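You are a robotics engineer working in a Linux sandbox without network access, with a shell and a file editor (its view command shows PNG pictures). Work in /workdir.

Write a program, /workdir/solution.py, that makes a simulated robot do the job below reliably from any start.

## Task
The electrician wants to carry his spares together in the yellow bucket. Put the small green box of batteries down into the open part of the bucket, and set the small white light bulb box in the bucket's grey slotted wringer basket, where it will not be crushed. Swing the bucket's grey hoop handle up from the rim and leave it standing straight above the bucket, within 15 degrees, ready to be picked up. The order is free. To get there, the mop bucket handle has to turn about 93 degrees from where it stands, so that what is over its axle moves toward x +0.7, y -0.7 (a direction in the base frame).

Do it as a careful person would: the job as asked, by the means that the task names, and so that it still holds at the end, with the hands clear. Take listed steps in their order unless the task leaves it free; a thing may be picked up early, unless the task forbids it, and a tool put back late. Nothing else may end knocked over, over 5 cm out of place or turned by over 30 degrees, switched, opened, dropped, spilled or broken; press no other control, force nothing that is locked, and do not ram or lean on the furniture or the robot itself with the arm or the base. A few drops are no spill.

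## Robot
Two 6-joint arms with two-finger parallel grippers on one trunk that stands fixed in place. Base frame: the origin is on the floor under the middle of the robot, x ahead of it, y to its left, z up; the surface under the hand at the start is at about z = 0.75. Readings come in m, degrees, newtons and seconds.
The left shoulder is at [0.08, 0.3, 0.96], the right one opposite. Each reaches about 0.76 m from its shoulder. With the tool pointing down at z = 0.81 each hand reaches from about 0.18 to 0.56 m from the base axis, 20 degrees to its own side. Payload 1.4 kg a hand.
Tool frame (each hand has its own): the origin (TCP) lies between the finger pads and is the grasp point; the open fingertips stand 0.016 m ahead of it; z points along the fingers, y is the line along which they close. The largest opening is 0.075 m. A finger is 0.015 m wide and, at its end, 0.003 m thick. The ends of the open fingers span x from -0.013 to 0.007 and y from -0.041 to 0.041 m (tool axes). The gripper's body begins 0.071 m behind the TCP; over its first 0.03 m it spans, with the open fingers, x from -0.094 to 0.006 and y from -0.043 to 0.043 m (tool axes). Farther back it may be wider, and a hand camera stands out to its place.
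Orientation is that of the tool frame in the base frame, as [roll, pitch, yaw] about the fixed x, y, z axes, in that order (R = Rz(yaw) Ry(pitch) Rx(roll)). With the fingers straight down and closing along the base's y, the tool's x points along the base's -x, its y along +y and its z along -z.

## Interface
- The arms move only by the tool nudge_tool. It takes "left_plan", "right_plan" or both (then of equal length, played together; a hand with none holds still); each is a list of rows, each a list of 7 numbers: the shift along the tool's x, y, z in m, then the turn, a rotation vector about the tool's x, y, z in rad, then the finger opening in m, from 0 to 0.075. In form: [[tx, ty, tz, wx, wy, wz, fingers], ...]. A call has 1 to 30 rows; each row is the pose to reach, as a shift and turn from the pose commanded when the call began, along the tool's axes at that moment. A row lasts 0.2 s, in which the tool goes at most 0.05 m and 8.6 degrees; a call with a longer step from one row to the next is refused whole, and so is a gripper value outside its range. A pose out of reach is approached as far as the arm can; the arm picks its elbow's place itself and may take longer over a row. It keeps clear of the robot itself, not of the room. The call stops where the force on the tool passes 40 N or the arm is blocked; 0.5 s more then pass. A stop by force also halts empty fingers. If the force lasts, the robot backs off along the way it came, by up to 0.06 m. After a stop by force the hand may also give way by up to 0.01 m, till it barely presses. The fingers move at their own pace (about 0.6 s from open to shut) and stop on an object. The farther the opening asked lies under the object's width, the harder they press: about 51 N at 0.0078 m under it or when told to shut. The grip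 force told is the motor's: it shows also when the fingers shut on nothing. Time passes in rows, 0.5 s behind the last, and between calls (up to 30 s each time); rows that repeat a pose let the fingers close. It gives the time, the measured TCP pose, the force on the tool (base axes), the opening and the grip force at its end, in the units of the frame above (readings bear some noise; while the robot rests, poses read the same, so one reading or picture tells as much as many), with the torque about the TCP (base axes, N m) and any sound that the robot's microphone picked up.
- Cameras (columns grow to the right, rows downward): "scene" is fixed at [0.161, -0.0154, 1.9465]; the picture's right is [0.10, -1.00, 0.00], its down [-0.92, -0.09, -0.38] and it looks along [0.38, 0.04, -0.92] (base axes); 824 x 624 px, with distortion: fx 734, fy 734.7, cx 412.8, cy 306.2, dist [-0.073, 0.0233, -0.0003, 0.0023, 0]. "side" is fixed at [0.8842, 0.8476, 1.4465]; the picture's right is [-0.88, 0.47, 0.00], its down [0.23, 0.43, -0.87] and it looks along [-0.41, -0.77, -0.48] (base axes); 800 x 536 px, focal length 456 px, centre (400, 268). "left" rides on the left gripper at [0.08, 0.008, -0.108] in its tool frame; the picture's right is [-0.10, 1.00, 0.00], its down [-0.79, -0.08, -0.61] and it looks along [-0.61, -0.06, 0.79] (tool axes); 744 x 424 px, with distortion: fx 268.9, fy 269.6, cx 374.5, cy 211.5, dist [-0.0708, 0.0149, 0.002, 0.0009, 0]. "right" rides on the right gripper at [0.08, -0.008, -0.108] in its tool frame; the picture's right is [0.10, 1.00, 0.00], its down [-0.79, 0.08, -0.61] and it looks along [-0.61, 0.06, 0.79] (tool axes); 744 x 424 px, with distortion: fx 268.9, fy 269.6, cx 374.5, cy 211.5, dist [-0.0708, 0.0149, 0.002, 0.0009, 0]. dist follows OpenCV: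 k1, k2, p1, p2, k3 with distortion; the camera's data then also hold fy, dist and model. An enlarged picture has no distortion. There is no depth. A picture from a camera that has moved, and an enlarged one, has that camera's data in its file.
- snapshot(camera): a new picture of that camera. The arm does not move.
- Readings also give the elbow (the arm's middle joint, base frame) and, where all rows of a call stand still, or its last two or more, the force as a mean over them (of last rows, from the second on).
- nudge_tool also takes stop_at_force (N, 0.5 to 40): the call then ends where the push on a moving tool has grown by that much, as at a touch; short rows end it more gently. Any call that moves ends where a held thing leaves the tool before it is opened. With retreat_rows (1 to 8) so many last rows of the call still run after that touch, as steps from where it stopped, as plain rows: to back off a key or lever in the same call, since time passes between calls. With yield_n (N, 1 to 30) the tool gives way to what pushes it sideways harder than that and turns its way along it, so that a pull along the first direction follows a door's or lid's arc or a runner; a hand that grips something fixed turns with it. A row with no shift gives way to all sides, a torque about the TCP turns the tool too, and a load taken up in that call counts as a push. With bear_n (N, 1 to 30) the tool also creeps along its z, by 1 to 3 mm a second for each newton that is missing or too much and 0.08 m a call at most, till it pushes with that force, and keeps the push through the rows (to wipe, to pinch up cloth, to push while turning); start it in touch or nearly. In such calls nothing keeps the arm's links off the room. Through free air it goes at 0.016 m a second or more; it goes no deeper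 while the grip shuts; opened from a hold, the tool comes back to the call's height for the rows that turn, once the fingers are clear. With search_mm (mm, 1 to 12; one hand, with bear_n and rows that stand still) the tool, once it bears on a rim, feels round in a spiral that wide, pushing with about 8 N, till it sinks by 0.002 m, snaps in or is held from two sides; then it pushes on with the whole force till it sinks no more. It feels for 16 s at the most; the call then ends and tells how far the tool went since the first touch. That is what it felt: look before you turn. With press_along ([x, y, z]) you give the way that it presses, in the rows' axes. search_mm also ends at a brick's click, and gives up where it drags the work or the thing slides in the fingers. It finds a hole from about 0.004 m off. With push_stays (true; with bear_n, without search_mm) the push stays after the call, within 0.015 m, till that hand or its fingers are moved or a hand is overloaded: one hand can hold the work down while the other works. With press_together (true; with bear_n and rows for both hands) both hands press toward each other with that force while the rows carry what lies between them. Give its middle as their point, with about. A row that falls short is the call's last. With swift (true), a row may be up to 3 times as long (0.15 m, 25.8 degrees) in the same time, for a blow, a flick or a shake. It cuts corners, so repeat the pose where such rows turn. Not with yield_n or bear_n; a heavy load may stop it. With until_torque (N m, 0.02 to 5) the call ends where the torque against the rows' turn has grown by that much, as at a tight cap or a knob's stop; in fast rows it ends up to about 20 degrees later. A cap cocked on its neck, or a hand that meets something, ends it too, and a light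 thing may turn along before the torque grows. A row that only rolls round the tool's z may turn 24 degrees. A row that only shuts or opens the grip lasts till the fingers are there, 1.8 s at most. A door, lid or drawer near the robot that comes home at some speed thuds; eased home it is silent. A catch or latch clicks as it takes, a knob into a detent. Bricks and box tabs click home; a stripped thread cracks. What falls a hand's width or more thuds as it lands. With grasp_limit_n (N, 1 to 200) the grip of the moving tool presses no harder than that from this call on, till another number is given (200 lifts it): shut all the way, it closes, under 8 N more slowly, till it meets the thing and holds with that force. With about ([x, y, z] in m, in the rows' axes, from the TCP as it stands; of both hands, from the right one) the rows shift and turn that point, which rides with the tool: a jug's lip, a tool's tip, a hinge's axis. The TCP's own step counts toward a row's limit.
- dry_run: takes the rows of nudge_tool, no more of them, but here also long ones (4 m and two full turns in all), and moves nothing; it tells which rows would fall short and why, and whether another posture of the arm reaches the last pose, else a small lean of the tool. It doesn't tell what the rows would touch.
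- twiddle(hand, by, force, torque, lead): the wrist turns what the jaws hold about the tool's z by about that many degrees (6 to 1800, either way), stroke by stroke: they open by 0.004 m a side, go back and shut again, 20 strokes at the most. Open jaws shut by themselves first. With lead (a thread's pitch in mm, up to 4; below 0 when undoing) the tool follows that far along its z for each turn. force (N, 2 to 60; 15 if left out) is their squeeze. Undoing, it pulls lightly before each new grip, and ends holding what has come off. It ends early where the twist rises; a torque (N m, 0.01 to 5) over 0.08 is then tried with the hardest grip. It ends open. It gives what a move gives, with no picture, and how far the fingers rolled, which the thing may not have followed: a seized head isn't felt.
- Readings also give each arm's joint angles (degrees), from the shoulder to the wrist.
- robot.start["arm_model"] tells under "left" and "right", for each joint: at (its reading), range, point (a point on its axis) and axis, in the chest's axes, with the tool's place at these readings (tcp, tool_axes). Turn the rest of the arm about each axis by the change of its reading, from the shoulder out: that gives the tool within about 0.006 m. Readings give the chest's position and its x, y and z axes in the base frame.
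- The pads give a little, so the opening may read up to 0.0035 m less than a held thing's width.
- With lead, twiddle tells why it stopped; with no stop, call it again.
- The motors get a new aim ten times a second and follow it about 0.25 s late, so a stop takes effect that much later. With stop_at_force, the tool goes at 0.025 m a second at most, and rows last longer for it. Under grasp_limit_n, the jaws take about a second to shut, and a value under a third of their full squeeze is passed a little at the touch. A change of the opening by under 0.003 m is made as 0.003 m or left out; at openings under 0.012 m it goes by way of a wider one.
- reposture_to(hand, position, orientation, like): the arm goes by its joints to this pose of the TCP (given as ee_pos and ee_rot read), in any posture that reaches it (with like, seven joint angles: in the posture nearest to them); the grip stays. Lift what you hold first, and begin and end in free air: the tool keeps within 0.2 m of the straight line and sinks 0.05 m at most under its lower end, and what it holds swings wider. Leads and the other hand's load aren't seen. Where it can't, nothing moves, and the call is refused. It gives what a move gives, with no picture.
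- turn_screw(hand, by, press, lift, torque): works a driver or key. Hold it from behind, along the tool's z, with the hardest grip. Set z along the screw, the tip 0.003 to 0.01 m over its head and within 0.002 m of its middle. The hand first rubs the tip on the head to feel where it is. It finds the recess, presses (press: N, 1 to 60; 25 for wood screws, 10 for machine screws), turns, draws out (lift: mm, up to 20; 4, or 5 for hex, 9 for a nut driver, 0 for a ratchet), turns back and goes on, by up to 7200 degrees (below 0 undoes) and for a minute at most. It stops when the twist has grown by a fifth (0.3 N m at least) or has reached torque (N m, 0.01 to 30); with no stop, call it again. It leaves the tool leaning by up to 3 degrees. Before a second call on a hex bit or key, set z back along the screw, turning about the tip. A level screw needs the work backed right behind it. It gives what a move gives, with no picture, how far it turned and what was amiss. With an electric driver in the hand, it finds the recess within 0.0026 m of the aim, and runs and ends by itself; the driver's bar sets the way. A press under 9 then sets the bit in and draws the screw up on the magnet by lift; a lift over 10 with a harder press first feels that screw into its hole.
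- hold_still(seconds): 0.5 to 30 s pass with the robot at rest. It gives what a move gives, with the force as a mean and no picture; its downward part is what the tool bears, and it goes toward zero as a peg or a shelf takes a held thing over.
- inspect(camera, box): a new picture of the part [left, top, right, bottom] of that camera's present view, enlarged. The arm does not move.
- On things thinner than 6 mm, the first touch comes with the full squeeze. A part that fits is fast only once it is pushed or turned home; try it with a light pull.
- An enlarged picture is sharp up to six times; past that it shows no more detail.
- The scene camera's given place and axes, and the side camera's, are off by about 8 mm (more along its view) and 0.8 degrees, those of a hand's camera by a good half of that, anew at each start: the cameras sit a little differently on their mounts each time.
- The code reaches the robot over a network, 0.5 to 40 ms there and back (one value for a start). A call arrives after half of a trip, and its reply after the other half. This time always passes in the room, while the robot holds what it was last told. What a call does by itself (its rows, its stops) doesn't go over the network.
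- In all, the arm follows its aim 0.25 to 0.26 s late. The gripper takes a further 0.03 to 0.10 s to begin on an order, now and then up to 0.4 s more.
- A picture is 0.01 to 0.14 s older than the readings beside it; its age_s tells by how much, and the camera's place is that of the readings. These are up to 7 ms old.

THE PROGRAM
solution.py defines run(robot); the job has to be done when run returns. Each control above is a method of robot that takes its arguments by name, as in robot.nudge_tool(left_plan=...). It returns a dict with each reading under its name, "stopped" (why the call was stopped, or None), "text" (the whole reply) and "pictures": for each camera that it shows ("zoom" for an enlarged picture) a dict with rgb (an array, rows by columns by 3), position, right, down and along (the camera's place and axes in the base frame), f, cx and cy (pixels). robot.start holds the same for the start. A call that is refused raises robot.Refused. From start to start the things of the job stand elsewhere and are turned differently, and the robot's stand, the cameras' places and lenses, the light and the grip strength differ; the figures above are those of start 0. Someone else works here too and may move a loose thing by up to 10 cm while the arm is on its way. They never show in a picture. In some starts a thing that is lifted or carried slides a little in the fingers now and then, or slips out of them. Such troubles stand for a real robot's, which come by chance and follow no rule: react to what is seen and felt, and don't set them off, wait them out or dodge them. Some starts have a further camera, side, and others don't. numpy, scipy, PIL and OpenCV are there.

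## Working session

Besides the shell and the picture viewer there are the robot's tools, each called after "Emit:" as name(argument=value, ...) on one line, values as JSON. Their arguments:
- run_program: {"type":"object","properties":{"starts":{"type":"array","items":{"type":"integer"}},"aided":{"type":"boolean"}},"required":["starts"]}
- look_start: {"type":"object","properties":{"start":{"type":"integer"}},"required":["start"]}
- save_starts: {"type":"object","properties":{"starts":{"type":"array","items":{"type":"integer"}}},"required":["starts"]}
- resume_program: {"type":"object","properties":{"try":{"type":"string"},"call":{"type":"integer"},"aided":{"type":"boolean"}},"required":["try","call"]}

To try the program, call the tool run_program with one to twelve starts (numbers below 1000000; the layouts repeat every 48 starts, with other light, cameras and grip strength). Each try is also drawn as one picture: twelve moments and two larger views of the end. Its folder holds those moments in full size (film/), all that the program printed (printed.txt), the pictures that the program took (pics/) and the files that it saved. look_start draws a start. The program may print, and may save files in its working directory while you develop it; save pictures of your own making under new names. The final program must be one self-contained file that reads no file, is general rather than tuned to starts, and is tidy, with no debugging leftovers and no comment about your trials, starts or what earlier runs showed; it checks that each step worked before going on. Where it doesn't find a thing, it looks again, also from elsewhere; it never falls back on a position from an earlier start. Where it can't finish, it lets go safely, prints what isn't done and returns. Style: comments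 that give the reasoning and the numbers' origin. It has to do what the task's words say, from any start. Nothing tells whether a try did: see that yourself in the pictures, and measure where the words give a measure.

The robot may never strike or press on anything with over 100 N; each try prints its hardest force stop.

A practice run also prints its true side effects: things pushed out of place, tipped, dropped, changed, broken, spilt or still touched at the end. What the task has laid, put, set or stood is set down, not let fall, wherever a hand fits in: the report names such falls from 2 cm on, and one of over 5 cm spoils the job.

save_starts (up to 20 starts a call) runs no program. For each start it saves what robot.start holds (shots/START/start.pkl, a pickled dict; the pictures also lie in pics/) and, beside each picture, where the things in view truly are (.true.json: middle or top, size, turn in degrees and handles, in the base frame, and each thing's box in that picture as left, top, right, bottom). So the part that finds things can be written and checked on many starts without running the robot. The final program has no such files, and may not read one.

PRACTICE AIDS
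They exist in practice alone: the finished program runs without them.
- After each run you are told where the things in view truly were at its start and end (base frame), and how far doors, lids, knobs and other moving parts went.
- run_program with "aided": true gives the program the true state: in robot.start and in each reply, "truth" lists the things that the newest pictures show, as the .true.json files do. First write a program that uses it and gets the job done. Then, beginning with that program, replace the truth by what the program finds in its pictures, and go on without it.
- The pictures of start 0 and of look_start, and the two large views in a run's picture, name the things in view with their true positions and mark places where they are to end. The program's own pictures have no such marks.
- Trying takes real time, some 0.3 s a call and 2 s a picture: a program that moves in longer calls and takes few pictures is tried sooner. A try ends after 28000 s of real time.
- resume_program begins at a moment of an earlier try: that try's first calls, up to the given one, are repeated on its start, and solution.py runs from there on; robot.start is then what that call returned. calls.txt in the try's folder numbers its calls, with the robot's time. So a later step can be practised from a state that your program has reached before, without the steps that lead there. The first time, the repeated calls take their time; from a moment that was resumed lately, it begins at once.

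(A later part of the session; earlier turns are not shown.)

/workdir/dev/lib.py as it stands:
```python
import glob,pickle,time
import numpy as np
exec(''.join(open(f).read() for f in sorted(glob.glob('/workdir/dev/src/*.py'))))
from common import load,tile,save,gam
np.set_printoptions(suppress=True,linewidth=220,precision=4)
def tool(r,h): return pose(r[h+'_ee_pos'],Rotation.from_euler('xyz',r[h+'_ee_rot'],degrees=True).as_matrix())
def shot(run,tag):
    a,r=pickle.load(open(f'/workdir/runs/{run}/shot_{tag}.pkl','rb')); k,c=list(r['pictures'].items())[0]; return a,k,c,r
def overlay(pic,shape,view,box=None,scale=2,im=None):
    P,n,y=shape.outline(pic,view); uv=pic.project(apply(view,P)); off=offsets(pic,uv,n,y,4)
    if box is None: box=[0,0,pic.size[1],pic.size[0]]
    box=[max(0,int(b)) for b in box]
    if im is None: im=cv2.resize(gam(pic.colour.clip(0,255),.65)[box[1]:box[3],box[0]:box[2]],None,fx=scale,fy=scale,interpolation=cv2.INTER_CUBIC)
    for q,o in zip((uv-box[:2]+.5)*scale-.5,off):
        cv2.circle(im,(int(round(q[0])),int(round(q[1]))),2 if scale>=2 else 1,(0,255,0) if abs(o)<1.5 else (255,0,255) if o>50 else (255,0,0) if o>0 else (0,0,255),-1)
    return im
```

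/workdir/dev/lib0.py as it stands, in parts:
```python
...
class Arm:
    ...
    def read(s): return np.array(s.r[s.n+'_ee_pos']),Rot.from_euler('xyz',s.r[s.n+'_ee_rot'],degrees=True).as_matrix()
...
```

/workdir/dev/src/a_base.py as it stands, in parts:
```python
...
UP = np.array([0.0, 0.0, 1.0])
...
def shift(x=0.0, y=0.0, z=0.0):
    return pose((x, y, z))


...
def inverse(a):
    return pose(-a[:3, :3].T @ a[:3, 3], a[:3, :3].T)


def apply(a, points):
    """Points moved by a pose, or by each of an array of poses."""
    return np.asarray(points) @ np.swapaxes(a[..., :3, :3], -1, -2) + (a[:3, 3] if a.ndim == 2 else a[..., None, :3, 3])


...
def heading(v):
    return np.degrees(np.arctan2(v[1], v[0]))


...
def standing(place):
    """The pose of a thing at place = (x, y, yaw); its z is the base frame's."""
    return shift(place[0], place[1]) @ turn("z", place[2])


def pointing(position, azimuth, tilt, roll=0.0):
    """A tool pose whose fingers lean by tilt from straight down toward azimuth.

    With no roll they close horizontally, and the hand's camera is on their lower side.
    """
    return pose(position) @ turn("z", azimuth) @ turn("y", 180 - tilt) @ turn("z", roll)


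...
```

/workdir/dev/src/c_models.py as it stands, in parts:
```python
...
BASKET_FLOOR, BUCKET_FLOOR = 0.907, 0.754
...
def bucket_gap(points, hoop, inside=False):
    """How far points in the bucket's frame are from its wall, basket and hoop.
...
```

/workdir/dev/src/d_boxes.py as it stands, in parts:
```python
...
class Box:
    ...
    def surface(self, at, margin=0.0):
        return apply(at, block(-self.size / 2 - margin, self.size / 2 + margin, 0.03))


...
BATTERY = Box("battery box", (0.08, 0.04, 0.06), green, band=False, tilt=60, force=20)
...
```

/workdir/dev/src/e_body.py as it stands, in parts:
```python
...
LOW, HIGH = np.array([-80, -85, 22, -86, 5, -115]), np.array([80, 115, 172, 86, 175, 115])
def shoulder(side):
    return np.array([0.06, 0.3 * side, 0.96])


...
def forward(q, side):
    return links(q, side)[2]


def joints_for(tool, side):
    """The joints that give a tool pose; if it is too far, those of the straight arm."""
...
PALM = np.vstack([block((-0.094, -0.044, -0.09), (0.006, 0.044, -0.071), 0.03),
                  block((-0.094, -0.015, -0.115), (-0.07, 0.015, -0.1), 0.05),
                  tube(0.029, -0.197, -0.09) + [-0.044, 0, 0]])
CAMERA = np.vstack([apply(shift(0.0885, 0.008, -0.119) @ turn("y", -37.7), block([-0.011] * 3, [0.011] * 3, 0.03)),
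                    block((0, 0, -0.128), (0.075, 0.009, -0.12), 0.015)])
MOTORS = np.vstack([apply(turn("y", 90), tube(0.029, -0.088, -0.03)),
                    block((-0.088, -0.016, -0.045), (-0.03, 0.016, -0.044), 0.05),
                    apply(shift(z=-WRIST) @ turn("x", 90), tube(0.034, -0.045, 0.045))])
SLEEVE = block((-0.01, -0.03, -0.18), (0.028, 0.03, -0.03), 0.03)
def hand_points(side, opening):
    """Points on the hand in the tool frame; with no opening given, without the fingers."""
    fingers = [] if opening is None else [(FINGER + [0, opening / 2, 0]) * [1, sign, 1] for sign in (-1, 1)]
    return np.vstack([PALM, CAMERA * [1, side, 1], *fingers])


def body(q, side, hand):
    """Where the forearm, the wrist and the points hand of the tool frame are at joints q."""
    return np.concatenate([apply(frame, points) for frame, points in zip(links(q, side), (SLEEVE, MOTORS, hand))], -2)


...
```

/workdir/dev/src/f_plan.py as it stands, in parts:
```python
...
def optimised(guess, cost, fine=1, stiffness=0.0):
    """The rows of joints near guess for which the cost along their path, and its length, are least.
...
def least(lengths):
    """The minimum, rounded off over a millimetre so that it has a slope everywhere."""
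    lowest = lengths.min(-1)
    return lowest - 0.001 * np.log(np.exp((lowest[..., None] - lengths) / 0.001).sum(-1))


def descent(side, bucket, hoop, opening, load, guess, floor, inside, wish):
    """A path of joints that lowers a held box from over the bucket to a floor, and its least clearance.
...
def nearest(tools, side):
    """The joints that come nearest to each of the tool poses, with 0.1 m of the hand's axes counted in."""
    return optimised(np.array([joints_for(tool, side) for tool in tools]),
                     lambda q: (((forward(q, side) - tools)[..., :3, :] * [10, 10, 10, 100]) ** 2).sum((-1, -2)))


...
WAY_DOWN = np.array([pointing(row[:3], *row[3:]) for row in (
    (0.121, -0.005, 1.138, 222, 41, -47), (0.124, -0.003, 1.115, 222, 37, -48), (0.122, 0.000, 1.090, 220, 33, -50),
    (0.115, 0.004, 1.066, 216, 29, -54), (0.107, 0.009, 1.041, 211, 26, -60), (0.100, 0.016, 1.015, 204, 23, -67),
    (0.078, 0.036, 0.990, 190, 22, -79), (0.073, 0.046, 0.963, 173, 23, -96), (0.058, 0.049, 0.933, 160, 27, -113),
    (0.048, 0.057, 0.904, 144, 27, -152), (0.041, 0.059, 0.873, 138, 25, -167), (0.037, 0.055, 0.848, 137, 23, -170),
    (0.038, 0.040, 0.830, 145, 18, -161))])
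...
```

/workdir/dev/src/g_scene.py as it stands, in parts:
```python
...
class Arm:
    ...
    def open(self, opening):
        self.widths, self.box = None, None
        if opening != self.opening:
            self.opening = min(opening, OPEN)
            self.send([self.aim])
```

```bash
cd /workdir/dev; cat > t34.py <<'E'
from lib import *
import sys
from scipy.optimize import minimize
np.set_printoptions(suppress=True,linewidth=200,precision=3)
def mkload(tilt,inset=.018,depth=.018):
    at=shift(0,0,.78); T=pointing(at[:3,3]-np.array([.04-inset,0,0])+(.03-depth)*UP,0,tilt); return inverse(T)@at
rng=np.random.default_rng(0)
def solve(D,psi,load,n=14,need=.007):
    place=np.r_[shoulder(1)[:2]+D*np.array([np.cos(-.6),np.sin(-.6)]),np.degrees(-.6)+psi]; into=inverse(standing(place))
    pts=BATTERY.surface(load); hand=np.vstack([hand_points(1,.047),pts]); out=[]
    def f(q):
        P=apply(into,body(q,1,hand)); gap=least(bucket_gap(P,93,True)); low=least(P[...,-len(pts):,2]); c=(into@forward(q,1)@load)[...,:2,3]
        return ((need-gap).clip(0)/.001)**2+((low-.754)/.002)**2+(((c-[.09,0])/[.02,.03])**2).sum(-1)
    for k in range(n):
        g=pointing((.07,rng.uniform(-.04,.04),.83),psi*-1+rng.uniform(-40,40),rng.uniform(5,25),rng.uniform(-180,180))
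        q=np.clip(joints_for(standing(place)@g,1),LOW+[4,4,10,4,4,4],HIGH-4)[None]
        for _ in range(3): q=optimised(q,f)
        q=q[0]; P=apply(into,body(q,1,hand)); T=into@forward(q,1)
        out.append((float(f(q)),(T@load)[:2,3],bucket_gap(P,93,True).min(),q.round(),heading(T[:3,0])))
    out.sort(key=lambda o:o[0]); return out
for D in (.58,.5):
  for psi in (90,120,146,165,180,-160,-130):
    o=solve(D,psi,mkload(58))
    print(D,psi,*['%.1f uv %s gap %.4f q %s cam %.0f |'%x for x in o[:1]],flush=True)
E
OMP_NUM_THREADS=1 timeout 550 python t34.py
```

```text
0.58 90 4.0 uv [ 0.052 -0.018] gap 0.0075 q [25. 66. 40. 49. 86. 47.] cam 148 |
0.58 120 4.0 uv [ 0.051 -0.   ] gap 0.0073 q [26. 64. 41. 62. 92. 70.] cam 138 |
0.58 146 6.6 uv [0.047 0.041] gap 0.0072 q [26. 69. 35. 75. 76. 77.] cam 119 |
0.58 165 43.4 uv [0.034 0.028] gap 0.0025 q [ 30.  46.  80.  36.  83. 111.] cam 128 |
0.58 180 53.2 uv [ 0.039 -0.028] gap 0.0018 q [  37.   44.   83.   33.   94. -111.] cam -111 |
0.58 -160 17.9 uv [ 0.044 -0.04 ] gap 0.0053 q [ 43.  63.  49.  66. 108. -94.] cam -122 |
0.58 -130 3.9 uv [ 0.053 -0.018] gap 0.0074 q [ 42.  68.  33.  73.  92. -68.] cam -126 |
0.5 90 4.2 uv [ 0.051 -0.016] gap 0.0075 q [23. 43. 82. 30. 85. 47.] cam 149 |
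0.5 120 4.0 uv [ 0.051 -0.   ] gap 0.0073 q [25. 41. 84. 42. 92. 69.] cam 140 |
0.5 146 6.6 uv [0.046 0.04 ] gap 0.0072 q [24. 44. 82. 53. 76. 77.] cam 121 |
0.5 165 42.4 uv [0.034 0.033] gap 0.0026 q [ 29.  31. 107.  26.  81. 111.] cam 129 |
0.5 180 52.4 uv [ 0.04  -0.031] gap 0.0018 q [  38.   29.  109.   23.   95. -111.] cam -112 |
0.5 -160 30.5 uv [ 0.037 -0.036] gap 0.0036 q [ 42.  32. 103.  29. 101. -96.] cam -120 |
0.5 -130 3.9 uv [ 0.053 -0.016] gap 0.0074 q [ 44.  42.  81.  49.  92. -67.] cam -127 |
```

```bash
cd /workdir/dev; cat > t35.py <<'E'
exec(open('t34.py').read().split('for D in')[0])
names=['sleeve']*len(SLEEVE)+['motors']*len(MOTORS)+['palm']*len(PALM)+['cam']*len(CAMERA)+['finger']*12+['box']*200
for need,lo in ((.007,mkload(58)),(.003,mkload(58)),(0,mkload(58)),(.007,mkload(58,.012,.028)),(.007,mkload(40,.012,.02))):
  for psi in (130,146):
    o=solve(.58,psi,lo,8,need)[0]; q=o[3]
    place=np.r_[shoulder(1)[:2]+.58*np.array([np.cos(-.6),np.sin(-.6)]),np.degrees(-.6)+psi]; into=inverse(standing(place))
    P=apply(into,body(q,1,np.vstack([hand_points(1,.047),BATTERY.surface(lo)]))); g=bucket_gap(P,93,True)
    T=into@forward(q,1)
    print(need,lo[:3,3],psi,'%.1f uv %s gap %.4f q %s cam %.0f'%o,'tcp',T[:3,3],'z',T[:3,2]); print('     ',[(names[i],P[i].round(3).tolist(),round(g[i]*1e3)) for i in g.argsort()[:6]],flush=True)
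E
OMP_NUM_THREADS=1 timeout 550 python t35.py
```

```text
0.007 [-0.001  0.     0.025] 130 4.3 uv [0.05  0.012] gap 0.0074 q [26. 69. 32. 73. 88. 74.] cam 132 tcp [0.053 0.017 0.828] z [-0.084 -0.071 -0.994]
      [('finger', [0.156, -0.017, 0.879], 5), ('palm', [0.156, -0.017, 0.912], 7), ('palm', [0.155, -0.018, 0.893], 7), ('motors', [0.047, 0.001, 1.05], 8), ('cam', [0.008, 0.115, 0.947], 11), ('motors', [0.055, 0.015, 1.036], 12)]
0.007 [-0.001  0.     0.025] 146 6.6 uv [0.047 0.04 ] gap 0.0072 q [26. 67. 38. 73. 76. 78.] cam 121 tcp [0.046 0.039 0.832] z [-0.188  0.156 -0.97 ]
      [('motors', [0.049, -0.009, 1.039], 3), ('motors', [0.024, -0.071, 1.032], 7), ('motors', [0.024, -0.071, 1.031], 7), ('cam', [0.035, 0.117, 0.972], 7), ('motors', [0.015, -0.063, 0.996], 8), ('palm', [0.146, -0.033, 0.894], 11)]
0.003 [-0.001  0.     0.025] 130 2.4 uv [0.06  0.009] gap 0.0032 q [27. 68. 32. 73. 92. 71.] cam 129 tcp [0.056 0.016 0.834] z [-0.036 -0.121 -0.992]
      [('motors', [0.02, -0.056, 1.022], 0), ('cam', [0.01, 0.123, 0.944], 2), ('motors', [0.03, -0.06, 1.036], 3), ('motors', [0.035, -0.032, 1.018], 4), ('motors', [0.049, 0.021, 1.045], 5), ('motors', [0.019, -0.058, 1.004], 5)]
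0.003 [-0.001  0.     0.025] 146 4.3 uv [0.054 0.029] gap 0.0036 q [26. 66. 40. 72. 81. 77.] cam 119 tcp [0.057 0.03  0.826] z [-0.131  0.092 -0.987]
      [('palm', [0.152, -0.038, 0.898], 4), ('finger', [0.151, -0.033, 0.865], 5), ('motors', [0.051, -0.007, 1.039], 5), ('cam', [0.04, 0.118, 0.959], 5), ('palm', [0.149, -0.036, 0.879], 6), ('motors', [0.025, -0.07, 1.032], 7)]
0 [-0.001  0.     0.025] 130 1.3 uv [0.068 0.01 ] gap 0.0002 q [27. 68. 32. 74. 95. 71.] cam 129 tcp [0.066 0.014 0.832] z [ 0.017 -0.135 -0.991]
      [('motors', [0.02, -0.055, 1.02], 0), ('finger', [0.16, -0.021, 0.896], 1), ('cam', [0.014, 0.123, 0.938], 2), ('motors', [0.03, -0.06, 1.034], 3), ('motors', [0.049, 0.022, 1.044], 5), ('palm', [0.157, -0.021, 0.91], 5)]
0 [-0.001  0.     0.025] 146 5.4 uv [ 0.044 -0.007] gap 0.0003 q [ 27.  52.  65.  49.  90. 102.] cam 144 tcp [ 0.047 -0.001  0.834] z [-0.182 -0.16  -0.97 ]
      [('motors', [0.031, -0.035, 1.023], 0), ('palm', [0.163, -0.008, 0.906], 1), ('finger', [0.159, -0.011, 0.873], 2), ('palm', [0.16, -0.011, 0.887], 3), ('motors', [0.041, -0.04, 1.037], 3), ('motors', [0.028, -0.038, 1.006], 4)]
0.007 [-0.013  0.     0.025] 130 2.7 uv [0.058 0.006] gap 0.0074 q [26. 69. 32. 73. 88. 75.] cam 133 tcp [0.053 0.017 0.828] z [-0.084 -0.071 -0.994]
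      [('finger', [0.156, -0.015, 0.879], 5), ('palm', [0.157, -0.016, 0.912], 7), ('palm', [0.155, -0.017, 0.893], 7), ('motors', [0.047, 0.001, 1.05], 8), ('motors', [0.055, 0.015, 1.036], 12), ('cam', [0.005, 0.114, 0.947], 12)]
0.007 [-0.013  0.     0.025] 146 4.8 uv [0.053 0.035] gap 0.0072 q [26. 68. 36. 76. 75. 78.] cam 121 tcp [0.049 0.045 0.834] z [-0.174  0.191 -0.966]
      [('motors', [0.048, -0.009, 1.038], 3), ('cam', [0.036, 0.118, 0.976], 7), ('motors', [0.023, -0.072, 1.029], 8), ('motors', [0.023, -0.072, 1.028], 9), ('motors', [0.015, -0.063, 0.993], 9), ('palm', [0.147, -0.029, 0.895], 11)]
0.007 [-0.015  0.     0.026] 130 2.4 uv [0.059 0.006] gap 0.0074 q [26. 69. 32. 73. 88. 75.] cam 133 tcp [0.053 0.017 0.828] z [-0.084 -0.071 -0.994]
      [('finger', [0.156, -0.015, 0.879], 5), ('palm', [0.157, -0.016, 0.912], 7), ('palm', [0.155, -0.017, 0.893], 7), ('motors', [0.047, 0.001, 1.05], 8), ('motors', [0.055, 0.015, 1.036], 12), ('cam', [0.005, 0.114, 0.947], 12)]
0.007 [-0.015  0.     0.026] 146 4.7 uv [0.051 0.027] gap 0.0072 q [26. 65. 42. 70. 76. 80.] cam 122 tcp [0.045 0.038 0.832] z [-0.201  0.144 -0.969]
      [('motors', [0.052, -0.006, 1.039], 6), ('motors', [0.026, -0.069, 1.033], 6), ('motors', [0.026, -0.069, 1.032], 7), ('cam', [0.032, 0.117, 0.971], 8), ('motors', [0.017, -0.061, 0.997], 9), ('palm', [0.147, -0.03, 0.894], 11)]
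```

```bash
cd /workdir/dev; cat > t36.py <<'E'
exec(open('t34.py').read().split('for D in')[0])
import sys
def run(D,psi,lo,w,guess=None,rep=1):
    place=np.r_[shoulder(1)[:2]+D*np.array([np.cos(-.6),np.sin(-.6)]),np.degrees(-.6)+psi]; B=standing(place)
    def wish(T):
        at=T@lo; foot=at[...,:3,3]+.04*at[...,:3,0]
        return (((foot[...,:2]-[.09,0])/[w,2*w])**2).sum(-1)+((.91+at[...,2,0]).clip(0)/.03)**2
    path=nearest(B@(WAY_DOWN if guess is None else guess),1)
    for _ in range(rep): path,c=descent(1,B,93,.047,BATTERY.surface(lo),path,BUCKET_FLOOR,True,wish)
    T=inverse(B)@forward(path,1); at=T[-1]@lo
    g=[bucket_gap(apply(inverse(B),body(q,1,np.vstack([hand_points(1,.047),BATTERY.surface(lo)]))),93,True).min() for q in path]
    print(D,psi,w,'clr %.4f'%c,'foot',at[:2,3]+.04*at[:2,0],'lean %.0f'%np.degrees(np.arccos(-at[2,0])),(np.array(g)*1e3).round(),path[-1].round(),flush=True)
    return T
if __name__=='__main__':
  for lo in (mkload(60),mkload(60,.012,.026)):
    for psi in (146,138,130,122):
      for w in (.02,.01):
        run(.59,psi,lo,w,rep=2)
E
OMP_NUM_THREADS=1 timeout 550 python t36.py
```

```text
0.59 146 0.02 clr 0.0089 foot [0.04  0.036] lean 15 [53. 34. 31. 34. 30. 29. 16. 12. 15. 10. 12. 12. 11.] [26. 69. 36. 72. 74. 84.]
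0.59 146 0.01 clr 0.0065 foot [0.055 0.036] lean 17 [53. 34. 31. 34. 30. 28. 16. 12. 15. 10. 12. 12.  6.] [26. 70. 33. 77. 77. 84.]
0.59 138 0.02 clr 0.0079 foot [0.035 0.032] lean 16 [54. 34. 30. 33. 30. 28. 16. 13. 14.  9. 11. 13. 12.] [26. 71. 32. 74. 74. 82.]
0.59 138 0.01 clr 0.0064 foot [0.052 0.026] lean 21 [53. 34. 31. 34. 31. 28. 16. 12. 14.  9. 11. 13.  6.] [26. 70. 32. 75. 80. 81.]
0.59 130 0.02 clr 0.0064 foot [0.03  0.024] lean 19 [54. 35. 31. 31. 30. 25. 20. 14. 12.  8. 10. 12. 12.] [25. 71. 32. 71. 75. 80.]
0.59 130 0.01 clr 0.0062 foot [0.053 0.009] lean 27 [53. 34. 30. 32. 29. 25. 20. 15. 12.  8.  9. 11.  9.] [26. 69. 32. 73. 85. 81.]
0.59 122 0.02 clr 0.0025 foot [0.031 0.001] lean 25 [55. 35. 30. 32. 29. 22. 18. 11. 10.  7.  8. 11. 12.] [25. 70. 32. 67. 78. 75.]
0.59 122 0.01 clr 0.0033 foot [0.053 0.006] lean 30 [55. 36. 31. 31. 29. 22. 18. 11.  9.  6.  8. 10.  9.] [27. 69. 32. 71. 87. 78.]
0.59 146 0.02 clr 0.0091 foot [0.044 0.034] lean 13 [54. 34. 31. 30. 31. 29. 16. 12. 17. 12. 12. 13. 11.] [26. 69. 36. 73. 72. 85.]
0.59 146 0.01 clr 0.0073 foot [0.058 0.034] lean 16 [53. 34. 31. 30. 31. 29. 16. 12. 17. 12. 12. 13.  7.] [26. 70. 32. 77. 75. 84.]
0.59 138 0.02 clr 0.0075 foot [0.039 0.031] lean 14 [55. 35. 30. 30. 31. 28. 16. 13. 16. 11. 10. 13. 12.] [25. 71. 32. 74. 73. 82.]
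0.59 138 0.01 clr 0.0072 foot [0.054 0.023] lean 19 [55. 35. 30. 30. 31. 28. 16. 13. 16. 11. 10. 13.  7.] [26. 70. 32. 75. 78. 82.]
0.59 130 0.02 clr 0.0055 foot [0.036 0.022] lean 17 [55. 36. 29. 30. 29. 23. 19. 14. 13. 10.  9. 11. 12.] [25. 71. 32. 72. 74. 80.]
0.59 130 0.01 clr 0.0054 foot [0.057 0.004] lean 26 [55. 36. 29. 30. 30. 23. 18. 13. 13. 10.  8. 10. 10.] [26. 69. 32. 73. 84. 82.]
0.59 122 0.02 clr 0.0023 foot [ 0.041 -0.005] lean 26 [54. 35. 29. 31. 29. 21. 17. 11. 10.  7.  7. 10. 12.] [25. 69. 33. 67. 79. 76.]
0.59 122 0.01 clr 0.0022 foot [0.058 0.001] lean 29 [56. 36. 29. 32. 29. 21. 17. 11. 10.  7.  7. 10. 10.] [26. 69. 32. 71. 86. 79.]
```

```bash
cd /workdir/dev; cat > t37.py <<'E'
exec(open('t34.py').read().split('for D in')[0])
def solve(D,psi,lo,floor,need=.006,n=8):
    place=np.r_[shoulder(1)[:2]+D*np.array([np.cos(-.6),np.sin(-.6)]),np.degrees(-.6)+psi]; into=inverse(standing(place))
    pts=BATTERY.surface(lo); hand=np.vstack([hand_points(1,.047),pts]); out=[]
    def f(q):
        P=apply(into,body(q,1,hand)); gap=least(bucket_gap(P,93,True)); low=least(P[...,-len(pts):,2]); at=into@forward(q,1)@lo; c=at[...,:2,3]+.04*at[...,:2,0]
        return ((need-gap).clip(0)/.001)**2+((low-floor)/.002)**2+(((c-[.09,0])/[.015,.04])**2).sum(-1)+((.9+at[...,2,0]).clip(0)/.02)**2
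    for k in range(n):
        q=np.clip(joints_for(standing(place)@WAY_DOWN[-1],1)+rng.normal(size=6)*[1,4,6,6,8,10],LOW+[4,4,10,4,4,4],HIGH-4)[None]
        for _ in range(3): q=optimised(q,f)
        q=q[0]; P=apply(into,body(q,1,hand)); T=into@forward(q,1); at=T@lo
        out.append((float(f(q)),at[:2,3]+.04*at[:2,0],bucket_gap(P,93,True).min(),q.round(),heading(T[:3,0]),np.degrees(np.arccos(-at[2,0])),T[:3,3]))
    return min(out,key=lambda o:o[0])
for D in (.6,.55):
 for floor in (.754,.77,.794):
  for psi in (130,140,150):
    print(D,floor,psi,'%.1f foot %s gap %.4f q %s cam %.0f lean %.0f tcp %s'%solve(D,psi,mkload(60,.012,.018),floor),flush=True)
E
OMP_NUM_THREADS=1 timeout 550 python t37.py
```

```text
0.6 0.754 130 6.4 foot [0.053 0.01 ] gap 0.0065 q [27. 69. 32. 71. 85. 84.] cam 141 lean 27 tcp [0.045 0.03  0.836]
0.6 0.754 140 7.0 foot [0.051 0.01 ] gap 0.0061 q [26. 69. 32. 72. 82. 84.] cam 131 lean 24 tcp [0.048 0.028 0.835]
0.6 0.754 150 7.7 foot [0.053 0.045] gap 0.0060 q [27. 71. 32. 76. 74. 87.] cam 125 lean 14 tcp [0.052 0.05  0.831]
0.6 0.77 130 7.7 foot [0.049 0.006] gap 0.0060 q [26. 67. 32. 71. 83. 81.] cam 139 lean 27 tcp [0.044 0.027 0.852]
0.6 0.77 140 8.2 foot [0.048 0.018] gap 0.0059 q [26. 68. 32. 74. 80. 84.] cam 131 lean 22 tcp [0.047 0.033 0.85 ]
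0.6 0.77 150 9.1 foot [0.05  0.053] gap 0.0059 q [26. 70. 32. 78. 70. 85.] cam 123 lean 11 tcp [0.052 0.055 0.846]
0.6 0.794 130 8.8 foot [0.047 0.003] gap 0.0059 q [26. 65. 32. 72. 82. 81.] cam 138 lean 27 tcp [0.044 0.025 0.876]
0.6 0.794 140 9.6 foot [0.045 0.016] gap 0.0058 q [26. 65. 32. 74. 78. 83.] cam 130 lean 22 tcp [0.046 0.032 0.874]
0.6 0.794 150 9.8 foot [0.048 0.053] gap 0.0058 q [26. 67. 32. 79. 69. 85.] cam 122 lean 10 tcp [0.052 0.056 0.869]
0.55 0.754 130 3.2 foot [0.064 0.016] gap 0.0064 q [25. 60. 49. 70. 85. 72.] cam 131 lean 26 tcp [0.054 0.031 0.835]
0.55 0.754 140 3.7 foot [0.063 0.01 ] gap 0.0065 q [25. 61. 48. 73. 84. 84.] cam 133 lean 24 tcp [0.052 0.022 0.835]
0.55 0.754 150 5.3 foot [0.062 0.048] gap 0.0063 q [26. 57. 58. 68. 74. 81.] cam 120 lean 14 tcp [0.058 0.051 0.831]
0.55 0.77 130 1.4 foot [0.075 0.02 ] gap 0.0062 q [26. 64. 37. 82. 87. 69.] cam 128 lean 27 tcp [0.061 0.034 0.851]
0.55 0.77 140 2.0 foot [0.07  0.017] gap 0.0064 q [25. 64. 38. 82. 84. 80.] cam 129 lean 24 tcp [0.057 0.027 0.85 ]
0.55 0.77 150 4.6 foot [0.065 0.036] gap 0.0065 q [25. 62. 45. 80. 76. 86.] cam 126 lean 16 tcp [0.056 0.038 0.849]
0.55 0.794 130 2.1 foot [0.07  0.013] gap 0.0064 q [25. 61. 36. 82. 86. 68.] cam 127 lean 26 tcp [0.06  0.029 0.875]
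0.55 0.794 140 3.2 foot [0.067 0.035] gap 0.0067 q [25. 60. 42. 82. 79. 71.] cam 121 lean 18 tcp [0.061 0.043 0.873]
0.55 0.794 150 3.9 foot [0.067 0.048] gap 0.0063 q [25. 60. 45. 82. 73. 70.] cam 110 lean 12 tcp [0.066 0.05  0.87 ]
```

View /workdir/start0/pics/000_side.png

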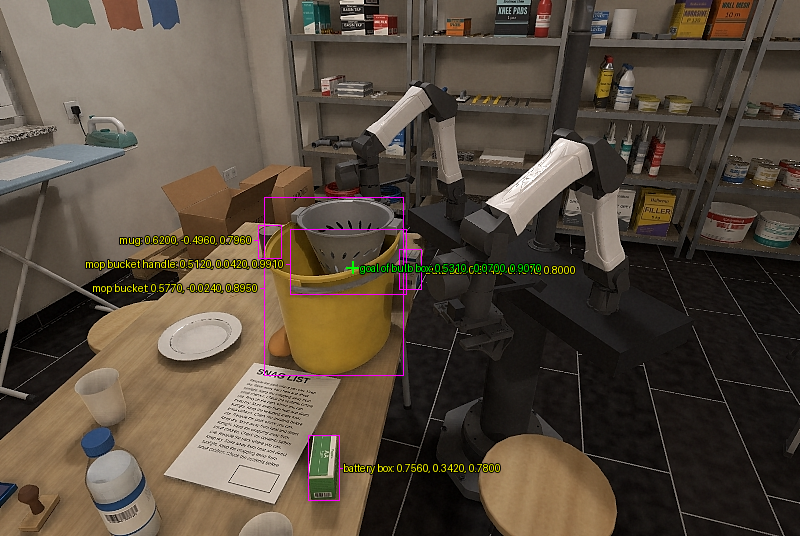

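```bash
cd /workdir/dev; cat build.sh lib.py; sed -n 80,100p dry.py; grep -n "dry_run" -r ../runs/*/solution.py | head -3
```

```text
#!/bin/bash
# build.sh dev LIMIT | final
cd /workdir/dev
cat src/*.py > ../solution.py
if [ "$1" = dev ]; then sed "s/LIMIT/$2/" tail.py >> ../solution.py; fi
python -m py_compile ../solution.py && wc -l ../solution.py; python -m pyflakes ../solution.py 2>/dev/null | head
import glob,pickle,time
import numpy as np
exec(''.join(open(f).read() for f in sorted(glob.glob('/workdir/dev/src/*.py'))))
from common import load,tile,save,gam
np.set_printoptions(suppress=True,linewidth=220,precision=4)
def tool(r,h): return pose(r[h+'_ee_pos'],Rotation.from_euler('xyz',r[h+'_ee_rot'],degrees=True).as_matrix())
def shot(run,tag):
    a,r=pickle.load(open(f'/workdir/runs/{run}/shot_{tag}.pkl','rb')); k,c=list(r['pictures'].items())[0]; return a,k,c,r
def overlay(pic,shape,view,box=None,scale=2,im=None):
    P,n,y=shape.outline(pic,view); uv=pic.project(apply(view,P)); off=offsets(pic,uv,n,y,4)
    if box is None: box=[0,0,pic.size[1],pic.size[0]]
    box=[max(0,int(b)) for b in box]
    if im is None: im=cv2.resize(gam(pic.colour.clip(0,255),.65)[box[1]:box[3],box[0]:box[2]],None,fx=scale,fy=scale,interpolation=cv2.INTER_CUBIC)
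    for q,o in zip((uv-box[:2]+.5)*scale-.5,off):
        cv2.circle(im,(int(round(q[0])),int(round(q[1]))),2 if scale>=2 else 1,(0,255,0) if abs(o)<1.5 else (255,0,255) if o>50 else (255,0,0) if o>0 else (0,0,255),-1)
    return im
        finally: r.tag=old
    setattr(Job,n,g)
for n in 'calibrate find_bucket find_box handle put_back lower swing raise_hoop park'.split(): tagged(n)
def one(k,prep=None):
    global r
    faulthandler.dump_traceback_later(100,exit=True); r=R(k); r.log=[]
    if prep: prep(r)
    lib.print=lambda *a:r.log.append(' '.join(a)[:90] if not a[0].startswith('Done') else 'OK'); run(r)
    print(k,r.log,'rows',r.rows,'calls',r.calls,'pics',r.pics,{k:round(v*1e3) for k,v in r.notes.items()},flush=True); faulthandler.cancel_dump_traceback_later()
if __name__=='__main__':
    for k in eval(sys.argv[1]): one(k)
../runs/004_start0/solution.py:9:    r=robot.dry_run(left_plan=[[-0.3,0,0,0,0,0,0.075]])
```

```bash
cd /workdir/dev; wc -l src/*.py; cat build.sh; cat src/a_base.py
```

```text
   92 src/a_base.py
  275 src/b_vision.py
  112 src/c_models.py
  153 src/d_boxes.py
  138 src/e_body.py
  263 src/f_plan.py
  211 src/g_scene.py
  366 src/h_job.py
 1610 total
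#!/bin/bash
# build.sh dev LIMIT | final
cd /workdir/dev
cat src/*.py > ../solution.py
if [ "$1" = dev ]; then sed "s/LIMIT/$2/" tail.py >> ../solution.py; fi
python -m py_compile ../solution.py && wc -l ../solution.py; python -m pyflakes ../solution.py 2>/dev/null | head
from itertools import chain, islice, permutations, product

import cv2
import numpy as np
from scipy.linalg import block_diag
from scipy.optimize import minimize
from scipy.spatial import cKDTree
from scipy.spatial.transform import Rotation

# ---------------------------------------------------------------- geometry
# Poses are 4x4 matrices; lengths are in m and angles in degrees.

UP = np.array([0.0, 0.0, 1.0])
TABLE = 0.75  # height of the table top, as the task gives it
OPEN = 0.075  # the gripper's largest opening


def pose(position=(0, 0, 0), rotation=np.eye(3)):
    out = np.eye(4)
    out[:3, :3], out[:3, 3] = rotation, position
    return out


def shift(x=0.0, y=0.0, z=0.0):
    return pose((x, y, z))


def turn(axis, degrees):
    """A turn about an axis; an array of angles gives an array of turns."""
    i, j = {"x": (1, 2), "y": (2, 0), "z": (0, 1)}[axis]
    c, s = np.cos(np.radians(degrees)), np.sin(np.radians(degrees))
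    out = np.eye(4) + np.zeros(np.shape(degrees) + (4, 4))
    out[..., i, i], out[..., i, j], out[..., j, i], out[..., j, j] = c, -s, s, c
    return out


def nudged(step):
    """The pose of a shift (m) and a rotation vector (rad)."""
    return pose(step[:3], Rotation.from_rotvec(step[3:]).as_matrix())


def step_of(a):
    return np.r_[a[:3, 3], Rotation.from_matrix(a[:3, :3]).as_rotvec()]


def inverse(a):
    return pose(-a[:3, :3].T @ a[:3, 3], a[:3, :3].T)


def apply(a, points):
    """Points moved by a pose, or by each of an array of poses."""
    return np.asarray(points) @ np.swapaxes(a[..., :3, :3], -1, -2) + (a[:3, 3] if a.ndim == 2 else a[..., None, :3, 3])


def unit(v):
    return v / (np.linalg.norm(v, axis=-1, keepdims=True) + 1e-12)


def heading(v):
    return np.degrees(np.arctan2(v[1], v[0]))


def wrap(degrees, period=360):
    return (degrees + period / 2) % period - period / 2


def standing(place):
    """The pose of a thing at place = (x, y, yaw); its z is the base frame's."""
    return shift(place[0], place[1]) @ turn("z", place[2])


def pointing(position, azimuth, tilt, roll=0.0):
    """A tool pose whose fingers lean by tilt from straight down toward azimuth.

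    With no roll they close horizontally, and the hand's camera is on their lower side.
    """
    return pose(position) @ turn("z", azimuth) @ turn("y", 180 - tilt) @ turn("z", roll)


def apart(a, b):
    """The distance and the angle between two poses."""
    cosine = ((a[:3, :3] * b[:3, :3]).sum() - 1) / 2
    return np.linalg.norm(a[:3, 3] - b[:3, 3]), np.degrees(np.arccos(np.clip(cosine, -1, 1)))


def ramp(x, low, high):
    return np.clip((x - low) / (high - low), 0, 1)


def cheapest(options):
    """The second of the pair (cost, thing) whose cost is least, or None."""
    return min(options, key=lambda option: option[0], default=(0, None))[1]
```

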